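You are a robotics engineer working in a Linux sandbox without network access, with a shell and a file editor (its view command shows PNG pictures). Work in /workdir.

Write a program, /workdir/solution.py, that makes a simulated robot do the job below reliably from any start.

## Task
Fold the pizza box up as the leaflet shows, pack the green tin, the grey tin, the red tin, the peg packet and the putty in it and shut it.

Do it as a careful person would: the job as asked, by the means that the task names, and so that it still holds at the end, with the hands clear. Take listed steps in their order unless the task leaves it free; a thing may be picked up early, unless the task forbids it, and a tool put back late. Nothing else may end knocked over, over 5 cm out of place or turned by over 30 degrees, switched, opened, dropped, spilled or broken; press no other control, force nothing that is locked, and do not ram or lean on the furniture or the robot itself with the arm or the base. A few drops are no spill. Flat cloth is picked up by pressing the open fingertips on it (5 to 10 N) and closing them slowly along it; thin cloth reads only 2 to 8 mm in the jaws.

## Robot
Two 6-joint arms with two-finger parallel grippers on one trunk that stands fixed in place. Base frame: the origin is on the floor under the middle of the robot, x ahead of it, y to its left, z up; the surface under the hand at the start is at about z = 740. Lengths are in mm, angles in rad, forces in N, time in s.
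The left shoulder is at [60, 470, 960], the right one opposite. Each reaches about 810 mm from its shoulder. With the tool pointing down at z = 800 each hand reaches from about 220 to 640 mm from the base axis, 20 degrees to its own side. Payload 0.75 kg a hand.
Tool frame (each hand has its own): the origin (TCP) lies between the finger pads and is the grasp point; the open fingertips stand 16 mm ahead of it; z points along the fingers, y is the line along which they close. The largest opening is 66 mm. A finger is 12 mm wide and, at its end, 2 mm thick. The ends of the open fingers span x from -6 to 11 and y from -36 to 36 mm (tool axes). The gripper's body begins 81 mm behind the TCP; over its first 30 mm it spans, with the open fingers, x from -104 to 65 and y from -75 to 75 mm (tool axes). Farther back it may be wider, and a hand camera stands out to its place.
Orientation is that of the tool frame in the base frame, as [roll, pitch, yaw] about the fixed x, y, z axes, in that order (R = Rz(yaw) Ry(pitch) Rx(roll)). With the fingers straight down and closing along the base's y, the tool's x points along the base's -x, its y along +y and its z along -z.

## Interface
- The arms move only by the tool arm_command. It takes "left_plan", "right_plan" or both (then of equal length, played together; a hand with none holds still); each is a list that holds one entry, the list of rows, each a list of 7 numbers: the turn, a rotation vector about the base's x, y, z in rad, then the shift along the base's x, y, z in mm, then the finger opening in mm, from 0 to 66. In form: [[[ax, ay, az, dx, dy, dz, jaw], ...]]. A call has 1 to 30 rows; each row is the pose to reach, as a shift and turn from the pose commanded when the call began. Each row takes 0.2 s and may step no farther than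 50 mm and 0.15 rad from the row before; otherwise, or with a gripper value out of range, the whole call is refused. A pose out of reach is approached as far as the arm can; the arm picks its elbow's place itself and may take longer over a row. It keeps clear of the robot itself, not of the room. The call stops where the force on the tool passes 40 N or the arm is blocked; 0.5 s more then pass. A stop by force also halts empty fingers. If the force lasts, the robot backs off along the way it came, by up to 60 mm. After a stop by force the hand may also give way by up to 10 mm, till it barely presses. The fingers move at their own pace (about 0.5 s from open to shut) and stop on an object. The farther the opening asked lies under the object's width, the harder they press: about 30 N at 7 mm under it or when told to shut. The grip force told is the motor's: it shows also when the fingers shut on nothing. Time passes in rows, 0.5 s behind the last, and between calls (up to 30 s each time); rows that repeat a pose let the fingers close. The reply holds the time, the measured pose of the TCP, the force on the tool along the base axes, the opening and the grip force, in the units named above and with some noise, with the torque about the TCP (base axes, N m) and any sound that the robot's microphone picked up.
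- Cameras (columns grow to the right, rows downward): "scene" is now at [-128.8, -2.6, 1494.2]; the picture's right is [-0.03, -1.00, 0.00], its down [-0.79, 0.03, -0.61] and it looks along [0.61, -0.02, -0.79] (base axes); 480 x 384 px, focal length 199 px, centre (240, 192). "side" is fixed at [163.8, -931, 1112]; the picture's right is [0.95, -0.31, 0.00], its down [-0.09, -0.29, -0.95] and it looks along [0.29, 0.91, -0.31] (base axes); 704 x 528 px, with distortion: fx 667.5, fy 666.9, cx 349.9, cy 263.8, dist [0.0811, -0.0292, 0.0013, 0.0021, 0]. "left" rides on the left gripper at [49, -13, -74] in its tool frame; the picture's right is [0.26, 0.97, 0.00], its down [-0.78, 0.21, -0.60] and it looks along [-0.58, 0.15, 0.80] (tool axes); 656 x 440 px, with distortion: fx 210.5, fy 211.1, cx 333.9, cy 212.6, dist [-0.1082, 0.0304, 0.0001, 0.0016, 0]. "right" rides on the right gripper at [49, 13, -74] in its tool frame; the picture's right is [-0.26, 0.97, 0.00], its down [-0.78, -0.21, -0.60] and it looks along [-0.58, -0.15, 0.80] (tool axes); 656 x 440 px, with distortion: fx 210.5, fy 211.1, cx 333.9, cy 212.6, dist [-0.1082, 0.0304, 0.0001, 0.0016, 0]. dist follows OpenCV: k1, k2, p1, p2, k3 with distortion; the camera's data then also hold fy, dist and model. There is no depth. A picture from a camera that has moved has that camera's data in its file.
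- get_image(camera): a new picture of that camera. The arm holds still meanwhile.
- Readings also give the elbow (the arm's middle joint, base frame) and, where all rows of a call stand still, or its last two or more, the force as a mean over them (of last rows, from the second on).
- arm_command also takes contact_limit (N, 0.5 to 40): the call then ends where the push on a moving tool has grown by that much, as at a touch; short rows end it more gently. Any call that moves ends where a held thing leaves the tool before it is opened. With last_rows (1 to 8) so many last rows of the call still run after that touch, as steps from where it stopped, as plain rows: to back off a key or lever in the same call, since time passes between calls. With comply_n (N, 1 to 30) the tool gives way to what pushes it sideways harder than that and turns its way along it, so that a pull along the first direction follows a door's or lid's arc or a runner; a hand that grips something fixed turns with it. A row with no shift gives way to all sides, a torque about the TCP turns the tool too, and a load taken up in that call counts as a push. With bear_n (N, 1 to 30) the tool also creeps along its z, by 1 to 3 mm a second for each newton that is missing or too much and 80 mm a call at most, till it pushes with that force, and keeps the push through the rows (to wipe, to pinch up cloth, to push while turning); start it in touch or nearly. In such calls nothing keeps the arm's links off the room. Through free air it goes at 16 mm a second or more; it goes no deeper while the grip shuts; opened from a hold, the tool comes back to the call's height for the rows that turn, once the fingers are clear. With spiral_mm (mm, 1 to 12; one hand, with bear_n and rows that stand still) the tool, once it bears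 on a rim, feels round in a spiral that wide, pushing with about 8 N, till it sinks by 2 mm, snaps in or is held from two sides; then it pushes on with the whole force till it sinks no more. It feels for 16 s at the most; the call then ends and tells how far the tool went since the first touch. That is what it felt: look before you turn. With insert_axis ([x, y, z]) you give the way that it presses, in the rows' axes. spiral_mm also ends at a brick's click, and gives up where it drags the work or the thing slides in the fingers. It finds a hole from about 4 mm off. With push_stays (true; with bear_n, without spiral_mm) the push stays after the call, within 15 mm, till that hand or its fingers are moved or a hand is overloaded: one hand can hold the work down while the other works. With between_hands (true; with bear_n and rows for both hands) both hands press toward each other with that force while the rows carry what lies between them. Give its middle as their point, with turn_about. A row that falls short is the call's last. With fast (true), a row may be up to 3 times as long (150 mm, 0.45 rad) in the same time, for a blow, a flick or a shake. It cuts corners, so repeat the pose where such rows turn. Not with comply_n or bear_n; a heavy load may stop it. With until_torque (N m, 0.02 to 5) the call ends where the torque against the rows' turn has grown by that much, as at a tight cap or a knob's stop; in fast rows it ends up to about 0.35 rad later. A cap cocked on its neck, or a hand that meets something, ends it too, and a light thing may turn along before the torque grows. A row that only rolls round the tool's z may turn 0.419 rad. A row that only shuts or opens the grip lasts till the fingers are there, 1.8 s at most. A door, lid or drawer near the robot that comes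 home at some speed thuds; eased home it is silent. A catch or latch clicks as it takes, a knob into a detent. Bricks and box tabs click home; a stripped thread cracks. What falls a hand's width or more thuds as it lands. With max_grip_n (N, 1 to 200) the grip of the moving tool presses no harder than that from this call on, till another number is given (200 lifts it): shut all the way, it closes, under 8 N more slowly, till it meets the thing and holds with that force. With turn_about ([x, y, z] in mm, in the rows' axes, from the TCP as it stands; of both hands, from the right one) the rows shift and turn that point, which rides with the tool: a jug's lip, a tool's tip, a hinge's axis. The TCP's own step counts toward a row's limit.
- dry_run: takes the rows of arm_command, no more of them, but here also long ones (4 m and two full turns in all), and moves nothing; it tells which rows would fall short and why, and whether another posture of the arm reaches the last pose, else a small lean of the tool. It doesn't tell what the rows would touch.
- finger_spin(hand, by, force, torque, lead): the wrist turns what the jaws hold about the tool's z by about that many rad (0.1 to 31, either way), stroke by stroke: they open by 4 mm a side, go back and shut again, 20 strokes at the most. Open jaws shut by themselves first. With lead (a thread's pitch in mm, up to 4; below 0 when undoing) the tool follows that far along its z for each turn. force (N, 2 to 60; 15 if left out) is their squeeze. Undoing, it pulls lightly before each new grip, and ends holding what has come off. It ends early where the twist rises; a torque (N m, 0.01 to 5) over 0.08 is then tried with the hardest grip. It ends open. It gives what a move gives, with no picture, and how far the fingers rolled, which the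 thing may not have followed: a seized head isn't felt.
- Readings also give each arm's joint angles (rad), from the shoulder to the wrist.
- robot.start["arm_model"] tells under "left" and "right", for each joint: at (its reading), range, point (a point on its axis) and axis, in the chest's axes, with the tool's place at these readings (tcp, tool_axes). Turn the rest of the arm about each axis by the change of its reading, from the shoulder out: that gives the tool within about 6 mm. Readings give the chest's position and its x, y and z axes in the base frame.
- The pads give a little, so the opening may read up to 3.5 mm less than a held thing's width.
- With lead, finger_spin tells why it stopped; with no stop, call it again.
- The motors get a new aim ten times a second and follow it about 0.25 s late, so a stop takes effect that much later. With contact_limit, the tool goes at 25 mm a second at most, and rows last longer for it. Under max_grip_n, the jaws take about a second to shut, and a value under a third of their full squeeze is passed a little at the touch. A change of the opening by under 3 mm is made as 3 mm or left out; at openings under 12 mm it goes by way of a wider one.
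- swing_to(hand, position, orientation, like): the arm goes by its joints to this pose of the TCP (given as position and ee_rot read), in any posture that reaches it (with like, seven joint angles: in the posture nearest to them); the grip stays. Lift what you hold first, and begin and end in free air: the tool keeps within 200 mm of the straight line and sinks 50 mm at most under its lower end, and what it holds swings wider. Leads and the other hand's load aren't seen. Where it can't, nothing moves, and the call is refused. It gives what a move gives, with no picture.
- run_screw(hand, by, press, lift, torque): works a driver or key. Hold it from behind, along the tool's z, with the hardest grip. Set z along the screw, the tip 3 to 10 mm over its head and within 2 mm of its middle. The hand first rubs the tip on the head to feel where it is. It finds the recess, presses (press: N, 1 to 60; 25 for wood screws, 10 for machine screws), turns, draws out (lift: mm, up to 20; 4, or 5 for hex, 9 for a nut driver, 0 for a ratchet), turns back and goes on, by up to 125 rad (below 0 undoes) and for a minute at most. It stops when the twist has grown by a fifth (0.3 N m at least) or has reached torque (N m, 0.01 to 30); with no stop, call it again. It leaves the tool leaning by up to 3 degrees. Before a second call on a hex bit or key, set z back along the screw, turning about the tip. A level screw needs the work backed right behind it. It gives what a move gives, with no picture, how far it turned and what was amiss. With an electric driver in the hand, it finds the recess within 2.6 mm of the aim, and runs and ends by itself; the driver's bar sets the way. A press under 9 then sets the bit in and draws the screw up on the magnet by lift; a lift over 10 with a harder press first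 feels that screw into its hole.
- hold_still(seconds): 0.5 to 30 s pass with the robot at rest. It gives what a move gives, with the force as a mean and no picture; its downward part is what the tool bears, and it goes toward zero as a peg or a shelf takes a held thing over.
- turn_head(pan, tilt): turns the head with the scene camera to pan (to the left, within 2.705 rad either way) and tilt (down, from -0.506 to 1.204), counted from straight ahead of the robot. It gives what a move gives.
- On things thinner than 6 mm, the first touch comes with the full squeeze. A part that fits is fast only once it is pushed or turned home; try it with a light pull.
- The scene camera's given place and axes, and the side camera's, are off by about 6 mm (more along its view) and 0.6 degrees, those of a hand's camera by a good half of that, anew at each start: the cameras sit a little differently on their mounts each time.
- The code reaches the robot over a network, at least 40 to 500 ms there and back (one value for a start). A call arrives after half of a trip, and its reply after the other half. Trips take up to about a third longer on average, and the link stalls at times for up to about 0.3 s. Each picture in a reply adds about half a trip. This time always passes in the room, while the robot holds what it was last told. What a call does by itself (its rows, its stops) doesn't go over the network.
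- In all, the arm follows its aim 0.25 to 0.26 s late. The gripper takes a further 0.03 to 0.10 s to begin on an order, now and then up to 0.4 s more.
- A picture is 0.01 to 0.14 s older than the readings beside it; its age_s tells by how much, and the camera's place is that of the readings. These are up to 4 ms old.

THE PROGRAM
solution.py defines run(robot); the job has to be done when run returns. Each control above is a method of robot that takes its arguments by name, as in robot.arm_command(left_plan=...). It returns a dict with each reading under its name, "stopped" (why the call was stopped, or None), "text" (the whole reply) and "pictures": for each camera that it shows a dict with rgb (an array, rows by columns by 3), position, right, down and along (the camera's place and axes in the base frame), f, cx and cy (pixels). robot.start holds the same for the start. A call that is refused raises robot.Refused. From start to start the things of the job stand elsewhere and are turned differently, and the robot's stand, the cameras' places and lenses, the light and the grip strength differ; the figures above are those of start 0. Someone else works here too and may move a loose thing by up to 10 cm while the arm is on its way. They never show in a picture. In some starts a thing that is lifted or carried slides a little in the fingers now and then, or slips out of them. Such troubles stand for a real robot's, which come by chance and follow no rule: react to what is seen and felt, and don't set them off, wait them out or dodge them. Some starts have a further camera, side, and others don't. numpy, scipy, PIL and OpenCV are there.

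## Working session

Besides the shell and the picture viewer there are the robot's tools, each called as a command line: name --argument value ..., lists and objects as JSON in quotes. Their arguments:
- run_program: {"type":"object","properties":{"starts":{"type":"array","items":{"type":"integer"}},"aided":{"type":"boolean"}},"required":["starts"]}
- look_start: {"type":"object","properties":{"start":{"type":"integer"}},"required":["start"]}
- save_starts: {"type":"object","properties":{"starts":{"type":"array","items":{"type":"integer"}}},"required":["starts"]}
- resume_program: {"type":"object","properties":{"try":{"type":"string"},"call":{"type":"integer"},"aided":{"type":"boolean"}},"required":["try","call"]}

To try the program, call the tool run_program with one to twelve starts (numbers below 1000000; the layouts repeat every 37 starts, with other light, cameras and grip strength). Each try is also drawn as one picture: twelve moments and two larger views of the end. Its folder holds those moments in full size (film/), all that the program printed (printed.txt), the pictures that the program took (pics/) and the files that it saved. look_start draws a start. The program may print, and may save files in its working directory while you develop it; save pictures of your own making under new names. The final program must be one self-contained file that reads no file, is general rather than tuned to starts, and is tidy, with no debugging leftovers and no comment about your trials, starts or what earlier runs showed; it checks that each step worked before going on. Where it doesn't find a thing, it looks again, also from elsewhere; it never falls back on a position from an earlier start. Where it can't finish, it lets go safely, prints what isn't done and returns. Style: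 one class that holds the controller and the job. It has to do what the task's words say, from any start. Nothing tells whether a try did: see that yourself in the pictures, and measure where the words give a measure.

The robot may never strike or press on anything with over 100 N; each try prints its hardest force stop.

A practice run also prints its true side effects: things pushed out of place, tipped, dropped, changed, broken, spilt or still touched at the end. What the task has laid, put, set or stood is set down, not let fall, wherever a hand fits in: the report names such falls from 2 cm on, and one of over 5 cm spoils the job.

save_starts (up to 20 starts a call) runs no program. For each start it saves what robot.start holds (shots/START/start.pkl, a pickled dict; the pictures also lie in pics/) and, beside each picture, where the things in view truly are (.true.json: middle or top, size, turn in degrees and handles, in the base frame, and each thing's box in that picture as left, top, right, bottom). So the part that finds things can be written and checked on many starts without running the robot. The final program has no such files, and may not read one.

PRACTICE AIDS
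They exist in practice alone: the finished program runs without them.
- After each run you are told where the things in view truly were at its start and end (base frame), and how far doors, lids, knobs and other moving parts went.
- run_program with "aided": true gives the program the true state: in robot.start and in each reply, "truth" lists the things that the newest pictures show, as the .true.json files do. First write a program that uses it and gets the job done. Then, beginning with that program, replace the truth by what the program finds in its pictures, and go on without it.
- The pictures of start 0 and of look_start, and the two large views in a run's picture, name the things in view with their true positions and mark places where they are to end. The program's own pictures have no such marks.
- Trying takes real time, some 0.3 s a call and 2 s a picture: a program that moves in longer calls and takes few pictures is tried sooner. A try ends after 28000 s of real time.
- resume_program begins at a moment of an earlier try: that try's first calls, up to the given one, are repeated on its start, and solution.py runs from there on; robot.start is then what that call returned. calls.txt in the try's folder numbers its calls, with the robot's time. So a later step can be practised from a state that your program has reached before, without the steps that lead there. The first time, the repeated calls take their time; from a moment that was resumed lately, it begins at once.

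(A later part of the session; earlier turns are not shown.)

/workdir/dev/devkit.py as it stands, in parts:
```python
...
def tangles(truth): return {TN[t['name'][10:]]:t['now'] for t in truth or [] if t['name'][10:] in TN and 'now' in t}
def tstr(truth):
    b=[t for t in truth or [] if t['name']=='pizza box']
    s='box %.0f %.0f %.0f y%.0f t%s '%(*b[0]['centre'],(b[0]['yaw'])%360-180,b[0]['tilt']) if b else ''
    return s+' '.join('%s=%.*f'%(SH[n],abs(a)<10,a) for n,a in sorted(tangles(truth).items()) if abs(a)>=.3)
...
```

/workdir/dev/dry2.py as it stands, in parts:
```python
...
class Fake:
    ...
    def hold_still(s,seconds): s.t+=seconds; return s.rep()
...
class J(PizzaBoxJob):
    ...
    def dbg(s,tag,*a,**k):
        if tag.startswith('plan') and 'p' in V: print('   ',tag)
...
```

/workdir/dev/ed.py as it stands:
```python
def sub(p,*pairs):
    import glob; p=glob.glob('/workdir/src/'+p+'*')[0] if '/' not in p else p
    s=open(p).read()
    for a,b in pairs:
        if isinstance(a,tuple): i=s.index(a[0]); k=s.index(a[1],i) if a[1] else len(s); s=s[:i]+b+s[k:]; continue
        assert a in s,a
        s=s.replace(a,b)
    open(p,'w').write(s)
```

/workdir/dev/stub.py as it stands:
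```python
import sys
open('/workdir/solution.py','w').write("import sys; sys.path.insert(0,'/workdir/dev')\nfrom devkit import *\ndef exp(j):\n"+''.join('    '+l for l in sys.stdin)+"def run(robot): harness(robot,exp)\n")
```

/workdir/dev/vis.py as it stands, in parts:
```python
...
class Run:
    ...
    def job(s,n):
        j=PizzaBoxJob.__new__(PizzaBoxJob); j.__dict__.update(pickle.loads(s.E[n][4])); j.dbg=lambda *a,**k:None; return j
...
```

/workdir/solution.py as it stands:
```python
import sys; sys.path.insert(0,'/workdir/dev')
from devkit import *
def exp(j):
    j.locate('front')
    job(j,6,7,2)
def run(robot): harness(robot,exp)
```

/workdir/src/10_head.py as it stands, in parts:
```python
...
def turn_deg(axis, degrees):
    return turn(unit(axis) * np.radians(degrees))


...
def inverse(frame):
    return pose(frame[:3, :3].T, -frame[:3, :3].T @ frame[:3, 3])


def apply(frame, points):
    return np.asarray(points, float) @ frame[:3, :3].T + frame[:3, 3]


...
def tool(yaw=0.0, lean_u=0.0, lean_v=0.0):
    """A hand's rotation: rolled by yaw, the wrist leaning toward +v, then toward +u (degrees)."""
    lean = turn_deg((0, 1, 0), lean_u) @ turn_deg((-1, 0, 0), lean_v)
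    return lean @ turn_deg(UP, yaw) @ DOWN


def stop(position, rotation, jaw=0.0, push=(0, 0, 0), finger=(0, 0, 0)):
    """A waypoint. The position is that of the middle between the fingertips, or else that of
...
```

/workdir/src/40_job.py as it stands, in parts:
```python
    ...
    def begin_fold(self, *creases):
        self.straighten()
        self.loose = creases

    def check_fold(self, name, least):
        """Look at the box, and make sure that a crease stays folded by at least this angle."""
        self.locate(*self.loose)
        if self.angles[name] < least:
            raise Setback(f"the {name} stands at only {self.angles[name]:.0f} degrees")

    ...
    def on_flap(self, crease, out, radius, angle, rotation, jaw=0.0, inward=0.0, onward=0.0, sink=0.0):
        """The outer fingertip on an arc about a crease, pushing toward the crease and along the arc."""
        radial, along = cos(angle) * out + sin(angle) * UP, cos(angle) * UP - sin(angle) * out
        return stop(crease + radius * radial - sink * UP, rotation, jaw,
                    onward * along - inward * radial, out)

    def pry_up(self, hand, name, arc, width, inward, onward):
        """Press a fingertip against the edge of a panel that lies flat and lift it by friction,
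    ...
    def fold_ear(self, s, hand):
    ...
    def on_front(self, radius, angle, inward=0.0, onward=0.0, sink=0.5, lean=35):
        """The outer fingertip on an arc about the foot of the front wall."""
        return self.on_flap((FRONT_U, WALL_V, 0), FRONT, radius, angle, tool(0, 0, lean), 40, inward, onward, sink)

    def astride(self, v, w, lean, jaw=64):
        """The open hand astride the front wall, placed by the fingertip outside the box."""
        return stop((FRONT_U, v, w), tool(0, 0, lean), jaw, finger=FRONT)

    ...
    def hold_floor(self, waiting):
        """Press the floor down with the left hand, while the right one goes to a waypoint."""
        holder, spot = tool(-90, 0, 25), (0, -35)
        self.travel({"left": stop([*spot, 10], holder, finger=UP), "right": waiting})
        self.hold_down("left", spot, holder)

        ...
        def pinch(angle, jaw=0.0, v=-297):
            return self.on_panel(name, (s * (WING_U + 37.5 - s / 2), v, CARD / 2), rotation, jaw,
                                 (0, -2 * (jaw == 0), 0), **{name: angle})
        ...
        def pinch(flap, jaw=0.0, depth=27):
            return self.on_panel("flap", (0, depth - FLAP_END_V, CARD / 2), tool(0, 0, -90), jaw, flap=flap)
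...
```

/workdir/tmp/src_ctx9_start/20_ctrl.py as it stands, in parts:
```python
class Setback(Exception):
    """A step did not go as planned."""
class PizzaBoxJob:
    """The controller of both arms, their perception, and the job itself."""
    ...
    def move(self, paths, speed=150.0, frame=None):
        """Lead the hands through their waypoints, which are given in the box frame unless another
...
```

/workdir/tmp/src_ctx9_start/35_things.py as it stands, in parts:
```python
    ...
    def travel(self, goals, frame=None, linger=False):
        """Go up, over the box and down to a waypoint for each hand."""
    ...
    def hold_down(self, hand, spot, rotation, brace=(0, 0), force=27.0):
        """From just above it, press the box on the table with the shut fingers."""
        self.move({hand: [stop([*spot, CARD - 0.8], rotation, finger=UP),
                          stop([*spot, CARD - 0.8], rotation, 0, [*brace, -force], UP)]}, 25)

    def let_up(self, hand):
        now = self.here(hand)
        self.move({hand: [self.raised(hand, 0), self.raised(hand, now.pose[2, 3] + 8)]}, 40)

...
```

```bash
cd /workdir && cat > tmp/rest2.py <<'E'
from vis import *
import glob,re
for d in sorted(glob.glob('runs/06[24]*_start*')):
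    L=pickle.load(open(d+'/log.pkl','rb')); E={e[0]:e for e in L}
    for e in L:
        if e[1]!='arm_command' or 'right_plan' not in e[2] or 'left_plan' in e[2]: continue
        j=PizzaBoxJob.__new__(PizzaBoxJob); j.__dict__.update(pickle.loads(e[4])); j.reply=e[3]
        p=j.arms['right'].push@j.box()[:3,:3]
        if abs(abs(p[0])-7)<.01 and abs(p[2]+2.5)<.01:
            name='far side' if p[0]<0 else 'near side'; n=e[0]
            T=inverse(j.box())@j.tip('right'); c=apply(T,[(a,b,0) for a in(-5.3,5.3) for b in(-33,33)]); c=c[c[:,2].argmin()]
            a1=tangles(E[n+1][3].get('truth')).get(name,np.nan)
            print(name[0],'OK  ' if a1>12 else 'SLIP',d[5:],n,'corner',c,'lag',j.lag('right'),'f',e[3]['right_wrist_force'],'fL',e[3]['left_wrist_force'],'ang',tangles(e[3].get('truth')).get(name),a1,'place',j.place*(1,1,57.3))
E
./py tmp/rest2.py | sort -k1,2 | cut -c1-210
```

```text
f OK   062_start14 140 corner [146.5 -22.1  -0.5] lag [ 2.1 -1.9  0.6] f [12.0, 3.6, 6.5] fL [-2.3, -5.9, 21.8] ang 0.2 31.4 place [402.9  -8.2  -2.2]
f OK   062_start16 113 corner [146.7 -22.7  -0.5] lag [ 2.2 -2.7  0.4] f [14.5, 3.7, 7.3] fL [-9.9, 3.4, 28.4] ang 0.1 33.1 place [391. -16.   2.]
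f OK   062_start17 68 corner [146.8 -20.1  -0.3] lag [ 2.3 -0.2  0.6] f [10.3, 1.4, 5.9] fL [-2.1, -5.4, 23.3] ang 0.1 33.8 place [392.  -16.6   1.5]
f OK   062_start18 93 corner [145.7 -21.   -0.3] lag [ 1.2 -1.   0.7] f [6.7, -1.3, 8.3] fL [-3.5, -4.3, 24.4] ang 0.2 31.0 place [395.6 -13.3   1.3]
f OK   062_start19 102 corner [147.  -21.4  -0.8] lag [ 2.5 -1.4  0.2] f [8.4, -0.8, 6.2] fL [-3.9, -2.2, 22.7] ang 0.2 34.0 place [395.1 -11.6  -0.3]
f OK   062_start2 60 corner [146.5 -20.3   0. ] lag [ 2.  -0.2  1. ] f [15.4, 4.3, 5.6] fL [-3.7, -3.7, 25.1] ang 0.1 31.1 place [392.5 -16.    1.2]
f OK   062_start37 131 corner [144.5 -20.2  -1.3] lag [ 0.  -0.4 -0.3] f [6.0, -1.8, 6.9] fL [-6.1, -1.4, 23.9] ang 0.6 34.8 place [380.3 -12.8  -2.9]
f OK   062_start38 85 corner [145.5 -21.   -0.4] lag [ 1.  -0.9  0.5] f [4.9, -2.3, 7.3] fL [-5.2, -2.3, 26.6] ang 0.1 30.7 place [388.5 -11.6  -0.1]
f OK   062_start40 92 corner [149.  -21.8   0.4] lag [ 4.5 -1.7  1.3] f [10.1, 1.7, 6.9] fL [-3.9, -4.0, 25.2] ang 0.1 32.7 place [396.9 -10.8  -0.5]
f OK   062_start6 103 corner [147.4 -20.5  -0.1] lag [ 2.9 -0.5  0.8] f [11.4, 1.6, 8.3] fL [-3.1, -5.1, 24.0] ang 0.1 32.2 place [387.8 -12.5  -1.5]
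f OK   062_start8 104 corner [147.8 -21.    0.8] lag [ 3.3 -1.   1.7] f [14.5, 3.1, 6.8] fL [-4.6, -1.6, 19.5] ang 0.0 14.2 place [391.1 -13.9   1.8]
f OK   062_start8 124 corner [145.1 -19.2   0.9] lag [0.5 0.7 1.8] f [8.7, 0.2, 7.3] fL [-5.5, -2.8, 28.1] ang 0.0 31.5 place [380.4 -14.   -2.6]
f OK   064_start14 121 corner [147.1 -22.2  -1. ] lag [ 2.6 -2.2  0.1] f [5.6, -3.2, 8.4] fL [-6.9, -0.3, 29.8] ang 0.0 37.8 place [395.7  -9.7  -2.5]
f OK   064_start17 101 corner [146.9 -20.1  -0.3] lag [ 2.4 -0.   0.7] f [12.5, 4.3, 4.6] fL [-6.3, -2.1, 25.0] ang 0.0 30.9 place [387.7 -10.   -1.9]
f OK   064_start18 78 corner [145.3 -21.7  -0.4] lag [ 0.8 -1.8  0.6] f [1.3, -2.7, 4.3] fL [-6.5, -2.7, 25.8] ang 0.2 29.7 place [395.4 -13.8   1.7]
f OK   064_start37 113 corner [144.7 -20.4  -1.5] lag [ 0.3 -0.4 -0.3] f [8.1, 0.3, 6.7] fL [-7.4, -2.7, 25.4] ang 0.0 33.8 place [381.1 -11.8  -2.3]
f OK   064_start41 83 corner [147.2 -22.7  -0. ] lag [ 2.7 -2.6  0.9] f [6.4, -1.7, 7.6] fL [-8.6, -1.0, 27.6] ang 0.2 32.1 place [396.3 -12.    0.1]
f OK   064_start42 108 corner [148.6 -22.9   1.4] lag [ 4.2 -2.7  2.4] f [0.2, -6.2, 8.8] fL [-7.4, 0.3, 29.9] ang 0.2 31.6 place [389.5 -16.4   1.5]
f OK   064_start44 96 corner [146.2 -21.4  -0.5] lag [ 1.8 -1.4  0.6] f [1.0, -6.1, 7.5] fL [-4.2, -4.3, 26.1] ang 0.1 33.1 place [387.6 -14.9   2.4]
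f OK   064_start46 97 corner [145.5 -22.5  -0.7] lag [ 1.  -2.5  0.3] f [14.7, 5.3, 5.1] fL [-7.1, -1.9, 28.2] ang 0.2 35.0 place [397.7 -12.1  -0.2]
f OK   064_start48 103 corner [147.9 -21.9   0.2] lag [ 3.4 -1.8  1.2] f [14.1, 4.2, 5.7] fL [-7.8, -1.8, 28.7] ang 0.0 32.9 place [393.3  -9.2  -2.1]
f OK   064_start53 124 corner [145.5 -22.1  -0.4] lag [ 1.  -2.   0.6] f [12.1, 2.8, 7.0] fL [-6.8, -2.5, 28.4] ang 0.0 34.3 place [390.  -14.5   1.7]
f SLIP 062_start15 77 corner [148.9 -22.2   0.9] lag [ 4.4 -2.1  1.7] f [14.1, 3.8, 6.4] fL [-4.4, -3.4, 24.1] ang 0.0 1.3 place [395.9 -11.7   0.2]
f SLIP 062_start37 104 corner [145.9 -20.9  -1.4] lag [ 1.4 -0.9 -0.2] f [8.4, 0.2, 8.1] fL [-4.0, -0.7, 21.9] ang 0.0 0.2 place [392.  -13.8   1.4]
f SLIP 062_start37 111 corner [146.2 -21.7  -1.3] lag [ 1.7 -1.7 -0.3] f [4.0, -2.1, 8.2] fL [-2.3, -1.1, 17.9] ang 0.0 0.0 place [392.  -13.8   1.4]
f SLIP 062_start37 97 corner [144.6 -20.4  -1.1] lag [ 0.1 -0.6 -0. ] f [3.0, -2.8, 8.6] fL [-4.9, -1.9, 25.4] ang 0.2 1.1 place [392.  -13.8   1.4]
f SLIP 062_start8 90 corner [145.7 -21.1   0.7] lag [ 1.2 -1.2  1.7] f [2.1, -3.7, 8.1] fL [-6.6, -1.0, 27.7] ang 0.0 1.2 place [391.1 -13.9   1.8]
f SLIP 062_start8 97 corner [147.4 -21.6   0.8] lag [ 2.9 -1.4  1.7] f [14.0, 3.4, 6.3] fL [-5.5, -0.8, 24.4] ang 0.0 1.1 place [391.1 -13.9   1.8]
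f SLIP 064_start14 107 corner [145.8 -21.2  -0.7] lag [ 1.3 -1.2  0.4] f [11.1, 1.7, 6.4] fL [-7.9, -1.5, 26.3] ang 0.2 1.4 place [400.4  -9.8  -0.8]
f SLIP 064_start17 73 corner [147.3 -21.5  -0.1] lag [ 2.8 -1.4  0.8] f [14.4, 5.1, 6.2] fL [-4.1, -6.2, 27.4] ang 0.1 0.4 place [394.2 -13.9   0.4]
f SLIP 064_start17 87 corner [147.5 -21.   -0.2] lag [ 3.  -0.9  0.7] f [7.4, 0.9, 7.2] fL [-5.2, -4.0, 25.6] ang 0.0 1.3 place [391.4 -11.5  -0.8]
f SLIP 064_start37 85 corner [145.1 -20.5  -1.1] lag [ 0.6 -0.5 -0.1] f [9.4, 0.2, 5.4] fL [-7.8, -1.9, 28.5] ang 0.2 0.4 place [391.  -14.5   1.5]
f SLIP 064_start37 99 corner [145.6 -20.7  -1.4] lag [ 1.2 -0.7 -0.3] f [10.8, 2.3, 6.2] fL [-6.2, -2.1, 25.4] ang 0.0 1.2 place [386.7 -13.8   0.1]
f SLIP 064_start48 89 corner [148.3 -22.8   0.2] lag [ 3.8 -2.7  1. ] f [15.1, 5.3, 6.7] fL [-6.2, -3.6, 27.8] ang 0.2 0.8 place [396.3  -9.7  -0.8]
n OK   062_start14 155 corner [-143.7  -20.    -0.2] lag [ 0.8 -0.1  0.9] f [-8.1, -0.1, -1.0] fL [11.3, -2.9, 28.3] ang 0.4 26.1 place [401.   -6.9  -3.4]
n OK   062_start15 96 corner [-143.4  -19.3    1. ] lag [1.  0.9 2.3] f [-8.9, -1.2, -0.8] fL [14.3, -5.9, 25.7] ang 0.3 22.4 place [390.1  -9.5  -2. ]
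n OK   062_start16 128 corner [-144.5  -20.8    0.6] lag [ 0.  -0.9  1.7] f [-6.8, -0.9, -0.9] fL [9.0, -0.6, 26.5] ang 0.3 25.0 place [392.7 -17.2   1.7]
n OK   062_start17 83 corner [-144.3  -19.7   -0.3] lag [0.2 0.1 0.8] f [-7.2, 2.4, -2.5] fL [11.8, -5.2, 25.7] ang 0.1 27.5 place [389.9 -15.1   0.4]
n OK   062_start18 144 corner [-144.2  -18.9    1. ] lag [0.3 1.1 2.1] f [-10.0, -1.8, -1.7] fL [2.4, 1.5, 25.1] ang 1.3 29.1 place [390.8 -12.2   2.2]
n OK   062_start19 117 corner [-145.   -20.1    0.5] lag [-0.6  0.1  1.7] f [-8.9, -3.9, 1.9] fL [5.6, 1.1, 25.8] ang 0.2 27.2 place [394.4 -12.6  -1.3]
n OK   062_start2 75 corner [-145.2  -20.6    1.5] lag [-0.8 -0.2  2.7] f [-9.5, -5.2, 1.5] fL [9.2, -3.0, 26.7] ang 0.5 24.5 place [391.6 -16.2   0.3]
n OK   062_start37 159 corner [-137.   -22.7    0.2] lag [ 7.6 -3.2  1.5] f [-3.8, -2.5, -0.8] fL [6.0, 1.5, 21.7] ang 0.9 25.0 place [393.7 -13.   -1.7]
n OK   062_start38 136 corner [-145.9  -19.     0.3] lag [-1.4  0.9  1.2] f [-9.9, -2.4, -0.5] fL [5.5, 0.5, 25.3] ang 0.0 27.2 place [398.  -13.5   2. ]
n OK   062_start40 107 corner [-144.   -19.9    0.7] lag [0.4 0.4 1.9] f [-7.7, -2.7, 0.0] fL [11.3, -3.0, 26.4] ang 0.3 28.6 place [396.1 -10.4  -0.9]
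n OK   062_start6 118 corner [-144.1  -18.5    1. ] lag [0.3 1.7 2.4] f [-9.0, -3.4, 1.7] fL [11.4, -4.7, 23.4] ang 0.3 27.3 place [386.2 -11.8  -2.4]
n OK   062_start8 145 corner [-144.7  -18.7    1.8] lag [-0.3  1.3  3. ] f [-9.2, -2.4, 0.5] fL [5.9, 1.6, 25.9] ang 0.4 25.6 place [396.1 -12.2  -0.5]
n OK   064_start14 136 corner [-145.3  -20.1    0.1] lag [-0.9  0.1  1.3] f [-8.9, -2.5, 0.3] fL [12.3, -4.9, 26.7] ang 0.4 27.1 place [396.7 -10.2  -2.8]
n OK   064_start18 93 corner [-144.5  -18.7    0.9] lag [-0.1  1.3  2. ] f [-7.6, 1.3, -0.6] fL [13.2, -3.0, 28.5] ang 0.5 25.1 place [393.8 -13.1   0.8]
n OK   064_start37 146 corner [-145.   -19.9   -0.1] lag [-0.6  0.3  1. ] f [-7.5, -0.4, -1.2] fL [14.8, -5.5, 28.8] ang 0.4 25.5 place [394.6 -11.9  -1.1]
n OK   064_start41 98 corner [-145.   -19.4    1. ] lag [-0.6  0.6  2.1] f [-9.5, -1.5, -0.5] fL [9.9, -2.0, 27.3] ang 0.3 28.5 place [396.  -12.3  -0.5]
n OK   064_start42 123 corner [-144.6  -19.6    1.3] lag [-0.1  0.5  2.3] f [-9.3, -1.3, -0.2] fL [12.1, -2.7, 27.6] ang 0.2 24.3 place [390.7 -17.1   1.2]
n OK   064_start44 111 corner [-145.5  -19.4   -0.3] lag [-1.   0.6  0.7] f [-7.2, 3.2, -4.4] fL [15.6, -7.7, 27.8] ang 0.2 26.3 place [386.8 -14.5   1.6]
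n OK   064_start46 112 corner [-145.8  -19.8    0.1] lag [-1.4  0.4  1.2] f [-9.4, -1.1, -2.3] fL [10.6, -3.3, 26.5] ang 0.3 25.2 place [398.4 -11.9  -0.8]
n OK   064_start48 118 corner [-143.6  -20.     0.7] lag [0.8 0.2 1.9] f [-7.8, -1.5, 0.7] fL [9.6, 0.4, 29.7] ang 0.4 23.6 place [392.7  -9.   -2.8]
n OK   064_start53 139 corner [-144.9  -20.7   -0.7] lag [-0.4 -0.7  0.3] f [-7.9, -0.8, -2.5] fL [16.5, -7.4, 26.7] ang 0.2 26.8 place [390.7 -14.    1.3]
n SLIP 062_start18 108 corner [-144.5  -18.6    1.2] lag [0.  1.4 2.3] f [-8.6, -0.1, -1.1] fL [12.6, -5.7, 23.8] ang 0.2 0.0 place [394.6 -13.    0.4]
n SLIP 062_start18 111 corner [-138.5  -20.2    2.1] lag [ 6.  -0.6  3.4] f [-8.4, -3.2, 0.2] fL [12.7, -4.6, 25.6] ang 0.3 0.9 place [394.6 -13.    0.4]
n SLIP 062_start18 114 corner [-136.8  -21.1    1.3] lag [ 7.8 -1.6  2.7] f [-6.0, -0.4, -0.8] fL [10.2, -3.8, 24.6] ang 0.8 1.1 place [394.6 -13.    0.4]
n SLIP 062_start37 152 corner [-146.1  -20.     0. ] lag [-1.6  0.1  1.1] f [-9.0, -2.1, 0.1] fL [8.7, -2.1, 24.1] ang 0.4 0.8 place [393.7 -13.   -1.7]
n SLIP 062_start38 100 corner [-146.1  -20.     1. ] lag [-1.7  0.4  2.1] f [-9.0, -4.4, 0.2] fL [11.8, -5.1, 24.4] ang 0.5 0.6 place [387.2 -11.1  -0.9]
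n SLIP 062_start38 107 corner [-138.1  -20.4    1.1] lag [ 6.4 -0.8  2.4] f [-5.2, -0.5, -0.4] fL [8.3, -1.6, 22.0] ang 0.7 0.5 place [387.2 -11.1  -0.9]
n SLIP 062_start38 110 corner [-127.6  -23.7    1.4] lag [17.1 -4.7  3. ] f [-3.6, -2.2, -2.1] fL [8.3, 0.6, 23.2] ang 0.5 0.0 place [387.2 -11.1  -0.9]
n SLIP 064_start17 116 corner [-152.7  -20.4    1.3] lag [-8.2 -0.4  2.2] f [-0.7, -3.2, 4.1] fL [13.6, -3.9, 27.9] ang 0.3 0.3 place [386.   -9.4  -3.3]
n SLIP 064_start37 129 corner [-153.   -18.8   16.9] lag [-8.5  1.2 18.3] f [0.0, 0.6, 2.5] fL [9.4, -2.0, 27.9] ang 0.3 0.3 place [380.7 -11.3  -3.4]
```

```bash
cd /workdir && for r in 052_start1 056_start0; do grep -A13 "def pry_up" runs/$r/built.py | tail -11; grep -n "holder, lifter\|spot = (\|pry_up(\"right\|hold_down(\"left\", spot, holder, (" runs/$r/built.py; done
```

```text
1175:        holder, lifter = tool(-90, -10 * s, 28), turn_deg(UP, -8 * s) @ tool(90, 6 * s, -32)
1176:        spot = (-25 * s, 28)
1190:        self.hold_down("left", spot, holder, (4 * s, 0), 28)
1191:        holder, lifter = tool(-90, -10 * s, 28), turn_deg(UP, -8 * s) @ tool(90, 6 * s, -32)
1192:        spot = (-25 * s, 28)
1207:            self.hold_down("left", spot, holder, ((force - 11) * s, 0))
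1217:        self.hold_down("left", spot, holder, (3 * s, 0))
```

```bash
cd /workdir && sed -n 1186,1200p runs/052_start1/built.py | cut -c1-170; echo; sed -n 1200,1220p runs/056_start0/built.py | cut -c1-170; grep -n "holder, lifter\|spot = (\|hold_down(\"left\", spot, holder, (" runs/058_start2/built.py runs/062_start2/built.py; grep -A9 "def pry_up" runs/058_start2/built.py | tail -8
```

```text
            return off
        name = "far side" if s > 0 else "near side"
        self.straighten()
        self.travel({"left": stop([*spot, 10], holder, finger=UP), "right": arc(62, 0, sink=-8)})
        self.hold_down("left", spot, holder, (4 * s, 0), 28)
        for _ in range(3 if self.angles[name] < 8 else 0):
            meet_edge()
            self.move({"right": [arc(52, a, n, f) for a, n, f in (
                (0, 14, -1), (10, 14, 4), (20, 14, 7), (29, 12, 5), (38, 8, 3))]}, 45)
            self.dbg("lifted", "right")
            held = self.lag("right") @ out > -9
            self.move({"right": [arc(56, 36), arc(64, 30), arc(62, 0, sink=-4)]}, 60)
            if held:
                break
        meet_edge()

            off = self.lag("right") @ out
            self.dbg("met %.1f" % off, "right")
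            return off
        name = "far side" if s > 0 else "near side"
        self.begin_fold(name)
        self.travel({"left": stop([*spot, 10], holder, finger=UP), "right": arc(62, 0, sink=-8)})
        for force in (19, 21, 24, 24) if self.angles[name] < 8 else ():
            self.hold_down("left", spot, holder, ((force - 11) * s, 0))
            meet_edge()
            self.move({"right": [arc(52, a, n * force, f) for a, n, f in (
                (0, 1, -1), (10, 1, 7), (20, 0.95, 9), (30, 0.9, 9))]}, 45)
            self.dbg("lifted", "right", "left")
            held = self.lag("right") @ out > -12
            self.move({"right": [arc(52, 24, 9, 3), arc(52, 14, 2, -1)] * int(held)
                       + [arc(60, 14 if held else 36), arc(64, 14), arc(62, 0, sink=-4)]}, 60)
            if held:
                break
        self.hold_down("left", spot, holder, (3 * s, 0))
        meet_edge()
        self.move({"right": [arc(53, a, n, 3, sink=9) for a, n in ((20, 7), (32, 6), (45, 5), (60, 3), (75, 1))]}, 40)
        self.dbg("75", "right")
runs/058_start2/built.py:1208:        holder, lifter = tool(-90, -10 * s, 28), turn_deg(UP, -8 * s) @ tool(90, 6 * s, -32)
runs/058_start2/built.py:1209:        spot = (-25 * s, 28)
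runs/058_start2/built.py:1217:        self.hold_down("left", spot, holder, (6 * s, 0), 26)
runs/062_start2/built.py:1227:        holder, lifter = tool(-90 - 20 * s, -12 * s, 28), turn_deg(UP, -8 * s) @ tool(90, 6 * s, -32)
runs/062_start2/built.py:1228:        spot = (5 * s, 36)
runs/062_start2/built.py:1237:        self.hold_down("left", spot, holder, (7 * s, 0), 24)
runs/062_start2/built.py:1254:        holder, spot = (tool(0, 0, -27), (-12 * s, -75)) if e > 0 else (tool(), (25 - 25 * s, EAR_V, 10))
        so far that it no longer springs back to the table."""
        for firm in (1, 1.1, 1.25) if self.angles[name] < 8 else ():
            self.move({hand: [arc(width + 9, 0, 0, -2), arc(width, 0, 2, -2.5), arc(width, 0, 7, -2.5)]}, 20)
            self.move({hand: [arc(width - 1, angle, firm * inward * a, onward * b) for angle, a, b in (
                (0, 1, -0.1), (10, 1, 0.75), (20, 0.95, 1), (31, 0.9, 1))]}, 45)
            self.dbg("lifted", "right", "left")
            held = np.hypot(*self.lag(hand)[:2]) < 14
            self.move({hand: [arc(width - 1, 24, inward / 2, onward / 3), arc(width - 1, 14, 2, -1)] * int(held)
```

```bash
cd /workdir && for r in 058 064; do for d in runs/${r}_*; do echo -n "$(basename $d) "; grep -E "\] 135 " $d/out.txt | head -2 | grep -oE "[FN]S=[0-9]+" | tr '\n' ' '; grep -E "\] fit" $d/out.txt | grep -oE " [FN]S=[0-9]+\([0-9]+\)" | awk '/FS/&&!a&&!/=[0-9]\(/{a=1;printf "%s",$0} /NS/&&!b&&!/=[0-9]\(/{b=1;printf "%s",$0}'; echo; done; done; sed -n 1212,1228p runs/058_start2/built.py | cut -c1-170
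```

```text
058_start10 FS=142  FS=86(85) NS=86(84)
058_start11 FS=141 NS=139  FS=85(84) NS=84(83)
058_start12 FS=142 NS=140  FS=85(84) NS=84(83)
058_start13 FS=140 NS=139  FS=84(83) NS=84(83)
058_start2 FS=142 NS=140  FS=86(84) NS=84(83)
058_start5 FS=142 NS=138  FS=85(84) NS=82(82)
058_start6 FS=142 NS=136  FS=85(84) NS=82(81)
058_start7 FS=142  FS=85(85) NS=85(84)
058_start8 FS=142 NS=140  FS=86(85) NS=85(83)
058_start9 FS=142 NS=140  FS=86(84) NS=84(83)
064_start14 FS=146 NS=143  FS=88(87) NS=87(85)
064_start17 FS=145 NS=144  FS=87(86) NS=87(86)
064_start18 FS=146 NS=143  FS=88(86) NS=87(85)
064_start37 FS=144 NS=143  FS=87(86) NS=86(85)
064_start41 FS=145 NS=144  FS=88(86) NS=87(86)
064_start42 FS=147 NS=144  FS=89(88) NS=87(86)
064_start44 FS=144 NS=143  FS=87(86) NS=87(85)
064_start46 FS=146 NS=144  FS=88(87) NS=87(86)
064_start48 FS=146 NS=143  FS=88(87) NS=87(85)
064_start53 FS=145 NS=144  FS=88(86) NS=87(86)
            return self.on_flap(crease, out, radius, angle, lifter, jaw, inward, onward, sink)

        name = "far side" if s > 0 else "near side"
        self.begin_fold(name)
        self.travel({"left": stop([*spot, 10], holder, finger=UP), "right": arc(62, 0, sink=-8)})
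        self.hold_down("left", spot, holder, (6 * s, 0), 26)
        self.pry_up("right", name, arc, 53, 19, 9.5)
        self.move({"right": [arc(62, 0, 0, -2), arc(53, 0, 1, -2), arc(53, 0, 6, -2)]}, 20)
        self.move({"right": [arc(53, a, n, 3, sink=9) for a, n in ((20, 7), (32, 6), (45, 5), (60, 3), (75, 1))]}, 40)
        self.dbg("75", "right")
        self.move({"right": [arc(43, a, 0, f, jaw=36) for a, f in ((90, 3), (110, 3), (130, 3), (139, 7))]}, 40)
        self.robot.hold_still(seconds=15)
        self.dbg("135", "left", "right")
        self.move({"right": [arc(43, a, jaw=36) for a in (135, 110, 85, 72)] + [arc(85, 80, jaw=36)]}, 50)
        self.angles[name] = 84
        self.let_up("left")
        self.check_fold(name, 76)
```

```bash
cd /workdir && ./py - <<'E'
from vis import *
for name,n in (('064_start48',90),('062_start38',101)):
    r=Run(name); print(r.E[n][3]['text'][:700]); 
    for k in range(n-1,n+5):
        j=r.job(k); j.reply=r.E[k][3]; B=inverse(j.box())
        print(k,r.E[k][1],j.reply['time'],'R',apply(B,j.tip('right')[:3,3]),j.reply['right_wrist_force'],'L',apply(B,j.tip('left')[:3,3]),j.reply['left_wrist_force'],tstr(j.reply['truth']))
E
sed -n 1,60p runs/063*/out.txt | cut -c1-200 | head -30; ls runs | tail -22 | tr '\n' ' '
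```

```text
time: 176.0
left_position: [388.4, 28.6, 759.8]
left_ee_rot: [2.805, 0.386, 1.107]
left_wrist_force: [-1.9, 3.4, 0.1]
left_wrist_torque: [-0.01, -0.08, -0.02]
left_finger_gap: 0.0
left_grasp_force: 0.0
left_joint angles: [0.859, 0.733, 0.0, 1.607, 0.559, 0.389, -1.587]
left_elbow: [220.0, 285.0, 1143.0]
right_position: [501.8, -28.7, 766.8]
right_ee_rot: [3.054, 0.56, -1.749]
right_wrist_force: [-5.5, -2.7, 2.2]
right_wrist_torque: [-0.06, 0.0, 0.01]
right_finger_gap: 66.0
right_grasp_force: 0.1
right_joint angles: [0.649, 1.004, 0.0, 1.035, 0.609, 0.827, -1.127]
right_elbow: [287.0, -297.9, 1070.9]
right joints allow a turn about the tool's z of: [4.189, -1.92]
chest position: [0.0, 0.2, 95
89 arm_command 173.9 R [116.7 -13.8   6.3] [15.1, 5.3, 6.7] L [ 4.5 31.1  4.7] [-6.2, -3.6, 27.8] box 390 -9 741 y-1 t0 
90 arm_command 176.0 R [110.8 -12.9  12.2] [-5.5, -2.7, 2.2] L [ 3.5 31.8  6.2] [-1.9, 3.4, 0.1] box 386 -8 741 y-2 t0 FS=0.8
91 swing_to 177.0 R [110.9 -13.   11.7] [-7.0, -4.6, 2.6] L [ 2.6 31.6  6.2] [-1.6, 0.0, 0.0] box 386 -8 741 y-2 t0 FS=0.8
92 swing_to 178.0 R [110.3 -13.8  11.3] [-5.2, -3.8, 0.1] L [ 2.6 31.6  6.3] [-1.3, -1.2, -0.4] box 386 -8 741 y-2 t0 FS=0.8
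93 arm_command 181.0 R [71.2  7.6 11.4] [6.7, -2.6, 7.8] L [ 2.8 31.3  4.8] [-7.8, -0.6, 26.7] box 386 -8 741 y-2 t0 
94 arm_command 182.3 R [37.  21.5 14.3] [10.0, 9.7, -4.8] L [ 2.7 31.2  4.7] [-7.6, 0.5, 28.0] box 386 -8 741 y-2 t0 
time: 207.4
left_position: [385.6, 22.6, 763.2]
left_ee_rot: [-2.746, 0.373, 2.012]
left_wrist_force: [0.3, 0.5, 0.9]
left_wrist_torque: [-0.04, 0.05, -0.03]
left_finger_gap: 0.0
left_grasp_force: 0.1
left_joint angles: [0.768, 0.86, 0.0, 1.337, 0.681, 0.866, -0.867]
left_elbow: [252.0, 285.0, 1111.1]
right_position: [267.8, -24.2, 762.4]
right_ee_rot: [-3.011, 0.548, -1.318]
right_wrist_force: [1.2, 0.9, 1.2]
right_wrist_torque: [-0.02, -0.05, -0.02]
right_finger_gap: 63.6
right_grasp_force: 0.0
right_joint angles: [1.021, 0.606, 0.0, 1.899, 1.108, 0.321, -1.784]
right_elbow: [175.1, -283.0, 1172.9]
right joints allow a turn about the tool's z of: [4.014, -1.222]
chest position: [0.1, -0.3,
100 arm_command 205.6 R [-114.6  -10.7    7.3] [-9.0, -4.4, 0.2] L [-2.6 30.4  4.5] [11.8, -5.1, 24.4] box 382 -14 741 y-1 t0 FFE=-11 FS=86 NS=0.5
101 arm_command 207.4 R [-108.3  -11.5    8.1] [1.2, 0.9, 1.2] L [-2.1 30.9  6.5] [0.3, 0.5, 0.9] box 390 -11 741 y1 t0 FFE=-11 FS=86 front=0.5 NFE=0.3 NS=0.6
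102 swing_to 208.2 R [-110.1  -10.2    8.5] [0.5, 0.5, 0.8] L [-2.6 31.7  6.5] [-2.2, 0.6, -0.4] box 390 -11 741 y1 t0 FFE=-11 FS=86 front=0.5 NFE=0.3 NS=0.6
103 swing_to 209.0 R [-110.4   -9.3    9. ] [0.4, 0.1, 0.3] L [-1.5 30.8  6.9] [2.0, -2.3, -1.5] box 390 -11 741 y1 t0 FFE=-11 FS=86 front=0.5 NFE=0.3 NS=0.6
104 arm_command 211.6 R [-47.4 -25.3  29.5] [0.6, 1.5, -3.5] L [-1.9 31.5  4.9] [8.8, -0.6, 21.4] box 390 -11 741 y1 t0 FFE=-11 FS=86 front=0.5 NFE=0.3 NS=0.6
105 arm_command 213.0 R [-45.2 -27.5  41. ] [-0.2, 0.4, -4.0] L [-1.9 31.5  4.8] [8.5, -2.5, 21.6] box 390 -11 741 y1 t0 FFE=-11 FS=86 front=0.5 NFE=0.3 NS=0.6
== STEP 7 locking the front wall
[222] squeezed L [ 3.8 90.  17.5] e[-1.2 -0.  -0.5] g8 f[ 3 -2  4] | FS=89 back=-0 box=401 -17 742 y-4 t0 front=90 inner=110 top=70
[223] squeezed L [ 4.7 90.3 16.8] e[-0.3 -1.7  2.8] g9 f[-6  8  9] | NS=89 box=401 -17 741 y-4 t0 inner=103 top=77
  ** call 224 heard click, click
[224] squeezed L [ 7.1 89.4 18.6] e[ 2.1 -2.6  4.6] g11 f[-6  9 10] | back=0.8 box=403 -19 743 y-4 t1 front=91 inner=101 top=80
[229] pressed L [-0.6 90.9 56.5] e[-0.6 -1.3  1.5] g66 f[ 1  0 29] | back=-0 box=403 -19 742 y-4 t0 front=90 inner=91 top=89
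CHECKPOINT 7 call 231 t 547.0 real 49
FINISHED
real 49
062_start17 062_start18 062_start19 062_start2 062_start37 062_start38 062_start40 062_start6 062_start8 063_start14 064_start14 064_start17 064_start18 064_start37 064_start41 064_start42 064_start44 064_start46 064_start48 064_start53 065_start48 066_start48 
```

```bash
cd /workdir && grep -c "passed its limit" runs/05[268]_*/out.txt | tr '\n' ' '; grep -h -B1 -A1 "passed its limit" runs/05[268]_*/out.txt | cut -c1-110 | head -20; ./py <<'E'
from ed import sub
sub('40',(("    def pry_up(self","    def fold_ear("),'''    def on_side(self, s, radius, angle, inward=0.0, onward=0.0, sink=1.0, jaw=OPEN):
        """The outer fingertip on an arc about the foot of the far (s = 1) or near (s = -1) side."""
        rotation = turn_deg(UP, -8 * s) @ tool(90, 6 * s, -32)
        return self.on_flap((s * SIDE_U, -20, 0), s * FAR, radius, angle, rotation, jaw, inward, onward, sink)

    def pry_side(self, s, name):
        """Press a fingertip against the edge of a side that lies flat and lift it by friction,
        so far that it no longer springs back to the table."""
        arc = partial(self.on_side, s)
        self.hold_down("left", (-28 * s, 28), tool(-90, -10 * s, 28), 25, (6 * s, 0), right=arc(62, 0, sink=-8))
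        self.move({"right": [arc(62, 0, 0, -2), arc(53, 0, 2, -2.5), arc(53, 0, 7, -2.5)]}, 20)
        self.move({"right": [arc(52, 0, 20, -1), arc(52, 10, 20, 7), arc(52, 20, 19, 9.5), arc(52, 31, 18, 9.5)]}, 45)
        self.dbg("lifted", "right", "left")
        if np.hypot(*self.lag("right")[:2]) > 9:
            raise Setback(f"the fingertip slid off the {name}")
        self.move({"right": [arc(52, 24, 10, 3), arc(52, 14, 2, -1), arc(60, 14), arc(64, 14), arc(62, 0, sink=-4)]}, 60)
        self.let_up("left")

    def fold_side(self, s):
        """Get a fingertip under a side and bend it so far over that it springs back to upright."""
        name, arc = f"{SIDES[s]} side", partial(self.on_side, s)
        self.begin_fold(name)
        start = max(0, self.angles[name] - 18)
        if self.angles[name] < 6:
            self.pry_side(s, name)
        self.hold_down("left", (5 * s, 36), tool(-90 - 20 * s, -12 * s, 28), 27, (7 * s, 0), right=arc(62, start, sink=-8))
        self.move({"right": [arc(62, start, 0, -2), arc(53, start, 1, -2), arc(53, start, 6, -2)]}, 20)
        self.move({"right": [arc(53, max(a, start), n, 3, sink=9) for a, n in ((20, 7), (32, 6), (45, 5), (60, 3), (75, 1))]}, 40)
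        self.dbg("75", "right")
        self.move({"right": [arc(43, a, 0, f, jaw=36) for a, f in ((90, 3), (110, 3), (130, 3), (142, 9))]}, 40)
        self.robot.hold_still(seconds=15)
        self.dbg("135", "left", "right")
        self.move({"right": [arc(43, a, jaw=36) for a in (135, 110, 85, 72)] + [arc(85, 80, jaw=36)]}, 50)
        self.angles[name] = 84
        self.let_up("left")
        self.check_fold(name, 84 if start < 50 else 82)

'''),
('''            self.travel({hand: at(-15, 50), other: stop([*spot, 10], holder, finger=UP)})
            self.hold_down(other, spot, holder, force=20)
''','''            self.hold_down(other, spot, holder, 20, left=at(-15, 50))
'''),
(('''        holder, spot = tool(0, -5, -38), (-25, -40)''','''        if creased:'''),'''        creased = self.angles["top"] > 30
        self.begin_fold("front")
        ready = self.astride(148, 28, 35) if creased else self.on_front(120, 0, sink=-9, lean=8)
        self.hold_down("right", (-25, -40), tool(0, -5, -38), 26, (0, 2), left=ready)
'''),
('''        holder, spot = tool(-90, 0, 25), (0, -35)
        self.travel({"left": stop([*spot, 10], holder, finger=UP)})
        self.hold_down("left", spot, holder)
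''','''        self.hold_floor()
'''),
(('''    def hold_floor(self, waiting):''','''    def fold_wing'''),'''    def hold_floor(self, **waiting):
        """Press the floor down with the left hand, clear of the back wall and the lid."""
        self.hold_down("left", (0, -35), tool(-90, 0, 25), 27, **waiting)

'''),("self.hold_floor(pinch(","self.hold_floor(right=pinch("),
('''        for retry in range(tries):
            try:
''','''        for arm in self.arms.values():
            arm.most_push = MOST_PUSH
        for retry in range(tries):
            try:
'''),('''                for arm in self.arms.values():
                    arm.most_push = MOST_PUSH
''',''))
sub('35',(("    def hold_down(self","    def let_up("),'''    def hold_down(self, hand, spot, rotation, force, brace=(0, 0), **waiting):
        """Press the box on the table with the shut fingers, braced sideways against the coming
        push. The other hand goes to its waiting place meanwhile."""
        self.travel({hand: stop([*spot, 10], rotation, finger=UP), **waiting})
        self.move({hand: [stop([*spot, CARD - 0.8], rotation, finger=UP),
                          stop([*spot, CARD - 0.8], rotation, 0, [*brace, -force], UP)]}, 25)

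'''))
sub('20',('''        harmless = "held thing" in reason
        for hand, arm in self.arms.items():
            push = min(np.linalg.norm(arm.push), arm.most_push)
            if hand in reason and "force" in reason and push > 19.5:
                arm.most_push, harmless = push - 4, True
''','''        pushes = {hand: min(np.linalg.norm(arm.push), arm.most_push) for hand, arm in self.arms.items()}
        harmless = "held thing" in reason
        for hand, push in pushes.items():
            if hand in reason and "force" in reason and push > 19.5:
                self.arms[hand].most_push, harmless = push - 4, min(pushes.values()) < 12
'''))
sub('10',("FRONT = np.array([0.0, 1.0, 0.0])","FAR, FRONT = np.array([1.0, 0.0, 0.0]), np.array([0.0, 1.0, 0.0])\nSIDES = {1: \"far\", -1: \"near\"}"))
E
V=pb HB=25 python3 dev/dry2.py "range(0,4)" 2 13 | tail -20
echo runs/064_start48/ck_1.pkl | xargs realpath > dev/resume.txt; grep "CHECKPOINT 1 " runs/064_start{48,17,37,14}/out.txt
python3 dev/stub.py <<'E'
job(j,2,3,3)
E
```

```text
runs/052_start1/out.txt:0 runs/052_start12/out.txt:0 runs/052_start16/out.txt:0 runs/052_start7/out.txt:0 runs/056_start0/out.txt:0 runs/056_start1/out.txt:0 runs/056_start2/out.txt:0 runs/056_start3/out.txt:0 runs/056_start4/out.txt:2 runs/056_start5/out.txt:4 runs/056_start6/out.txt:4 runs/056_start7/out.txt:0 runs/058_start10/out.txt:1 runs/058_start11/out.txt:0 runs/058_start12/out.txt:0 runs/058_start13/out.txt:1 runs/058_start2/out.txt:0 runs/058_start5/out.txt:0 runs/058_start6/out.txt:1 runs/058_start7/out.txt:2 runs/058_start8/out.txt:0 runs/058_start9/out.txt:0 [62] fit 0.87 [300.7  21.   -7.9] err [0.  0.2 0. ] 
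  !! call 64 stopped: stopped in row 14 (left hand): the force on the tool passed its limit at 40 N (the readi
Trouble with laying the blank out: stopped in row 14 (left hand): the force on the tool passed its limit at 40
[72] fit 0.95 [347.7   1.6  -1.6] err [-0.   0.7  0.3] 
--
[69] fit 0.96 [300.1 -51.1  -1.6] err [0.1 0.1 0. ] 
  !! call 71 stopped: stopped in row 7 (right hand): the force on the tool passed its limit at 40 N (the readi
Trouble with laying the blank out: stopped in row 7 (right hand): the force on the tool passed its limit at 40
[79] fit 0.97 [306.  -50.3  -0.2] err [-0.  -0.   0.5] 
--
[85] fit 0.97 [305.8 -50.2  -0.2] err [-0.2  0.   0.5] 
  !! call 87 stopped: stopped in row 7 (right hand): the force on the tool passed its limit at 40 N (the readi
Trouble with laying the blank out: stopped in row 7 (right hand): the force on the tool passed its limit at 40
FAILED 1 laying the blank out
--
[119] lifted R [-106.8  -10.8   26.9] e[-1.8  0.2 -4.4] g66 f[-20  -3  -2] L [26.1 24.3  5.3] e[0.7 1.  0.9] g
  !! call 122 stopped: stopped in row 7 (left hand): the force on the tool passed its limit at 40 N (the readi
Trouble with the near side: stopped in row 7 (left hand): the force on the tool passed its limit at 40 N (the 
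[130] fit 0.89 [393.  -14.9  -0. ] err [-0.3  0.9  0.2] FFE=0(-4)
  !! call 133 stopped: stopped in row 8 (left hand): the force on the tool passed its limit at 40 N (the readi
    plan green tin [562.  15.   0.] left lean (30, 0) w 33.0 to [525.  190.    0.5] cost 66
layout 2 calls 187 time 569 pics 52 cpu 9
   the far side both hands 24.81 L mount R rail [[41.0, -13.0, 30.0]]
   the near side both hands 24.81 L mount R rail [[-41.0, -13.0, 30.0]]
   the near front ear both hands 23.02 L mount R rail [[-75.0, 64.0, 36.0]]
   the front wall both hands 17.22 L rail R rail [[5.0, 58.0, 57.0]]
   the near back ear both hands 23.04 L rail R mount [[-66.0, -73.0, 36.0]]
   the far wing right flap 0.36 rail [  59. -265.  112.]
   the near wing right flap 0.84 fingertop [ -52. -269.  105.]
    plan putty [ 527.  -203.     2.2] right lean (0, 0) w 34.0 to [ 574.  -280.     2.1] cost 33
    plan green tin [546.  63.   0.] left lean (20, 0) w 33.0 to [525. 190.   0.] cost 43
    plan peg packet [526.   -8.   -2.5] right lean (-30, 0) w 36.0 to [ 574.  -190.     4.2] cost 68
layout 3 calls 199 time 594 pics 52 cpu 11
   the far side both hands 24.81 L mount R rail [[41.0, -13.0, 30.0]]
   the near side both hands 24.81 L mount R rail [[-41.0, -13.0, 30.0]]
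   the near front ear both hands 23.02 L mount R rail [[-75.0, 64.0, 36.0]]
   the front wall both hands 17.22 L rail R rail [[5.0, 58.0, 57.0]]
   the near back ear both hands 23.04 L rail R mount [[-66.0, -73.0, 36.0]]
   the far wing right flap 0.36 rail [  59. -265.  112.]
   the near wing right flap 0.84 fingertop [ -52. -269.  105.]
runs/064_start48/out.txt:CHECKPOINT 1 call 86 t 162.9 real 260
runs/064_start17/out.txt:CHECKPOINT 1 call 70 t 124.5 real 207
runs/064_start37/out.txt:CHECKPOINT 1 call 82 t 176.9 real 259
runs/064_start14/out.txt:CHECKPOINT 1 call 104 t 192.8 real 307
```

```bash
cd /workdir && python3 dev/stub.py <<'E'
job(j,0,3,4)
E
```

```text
(no output)
```

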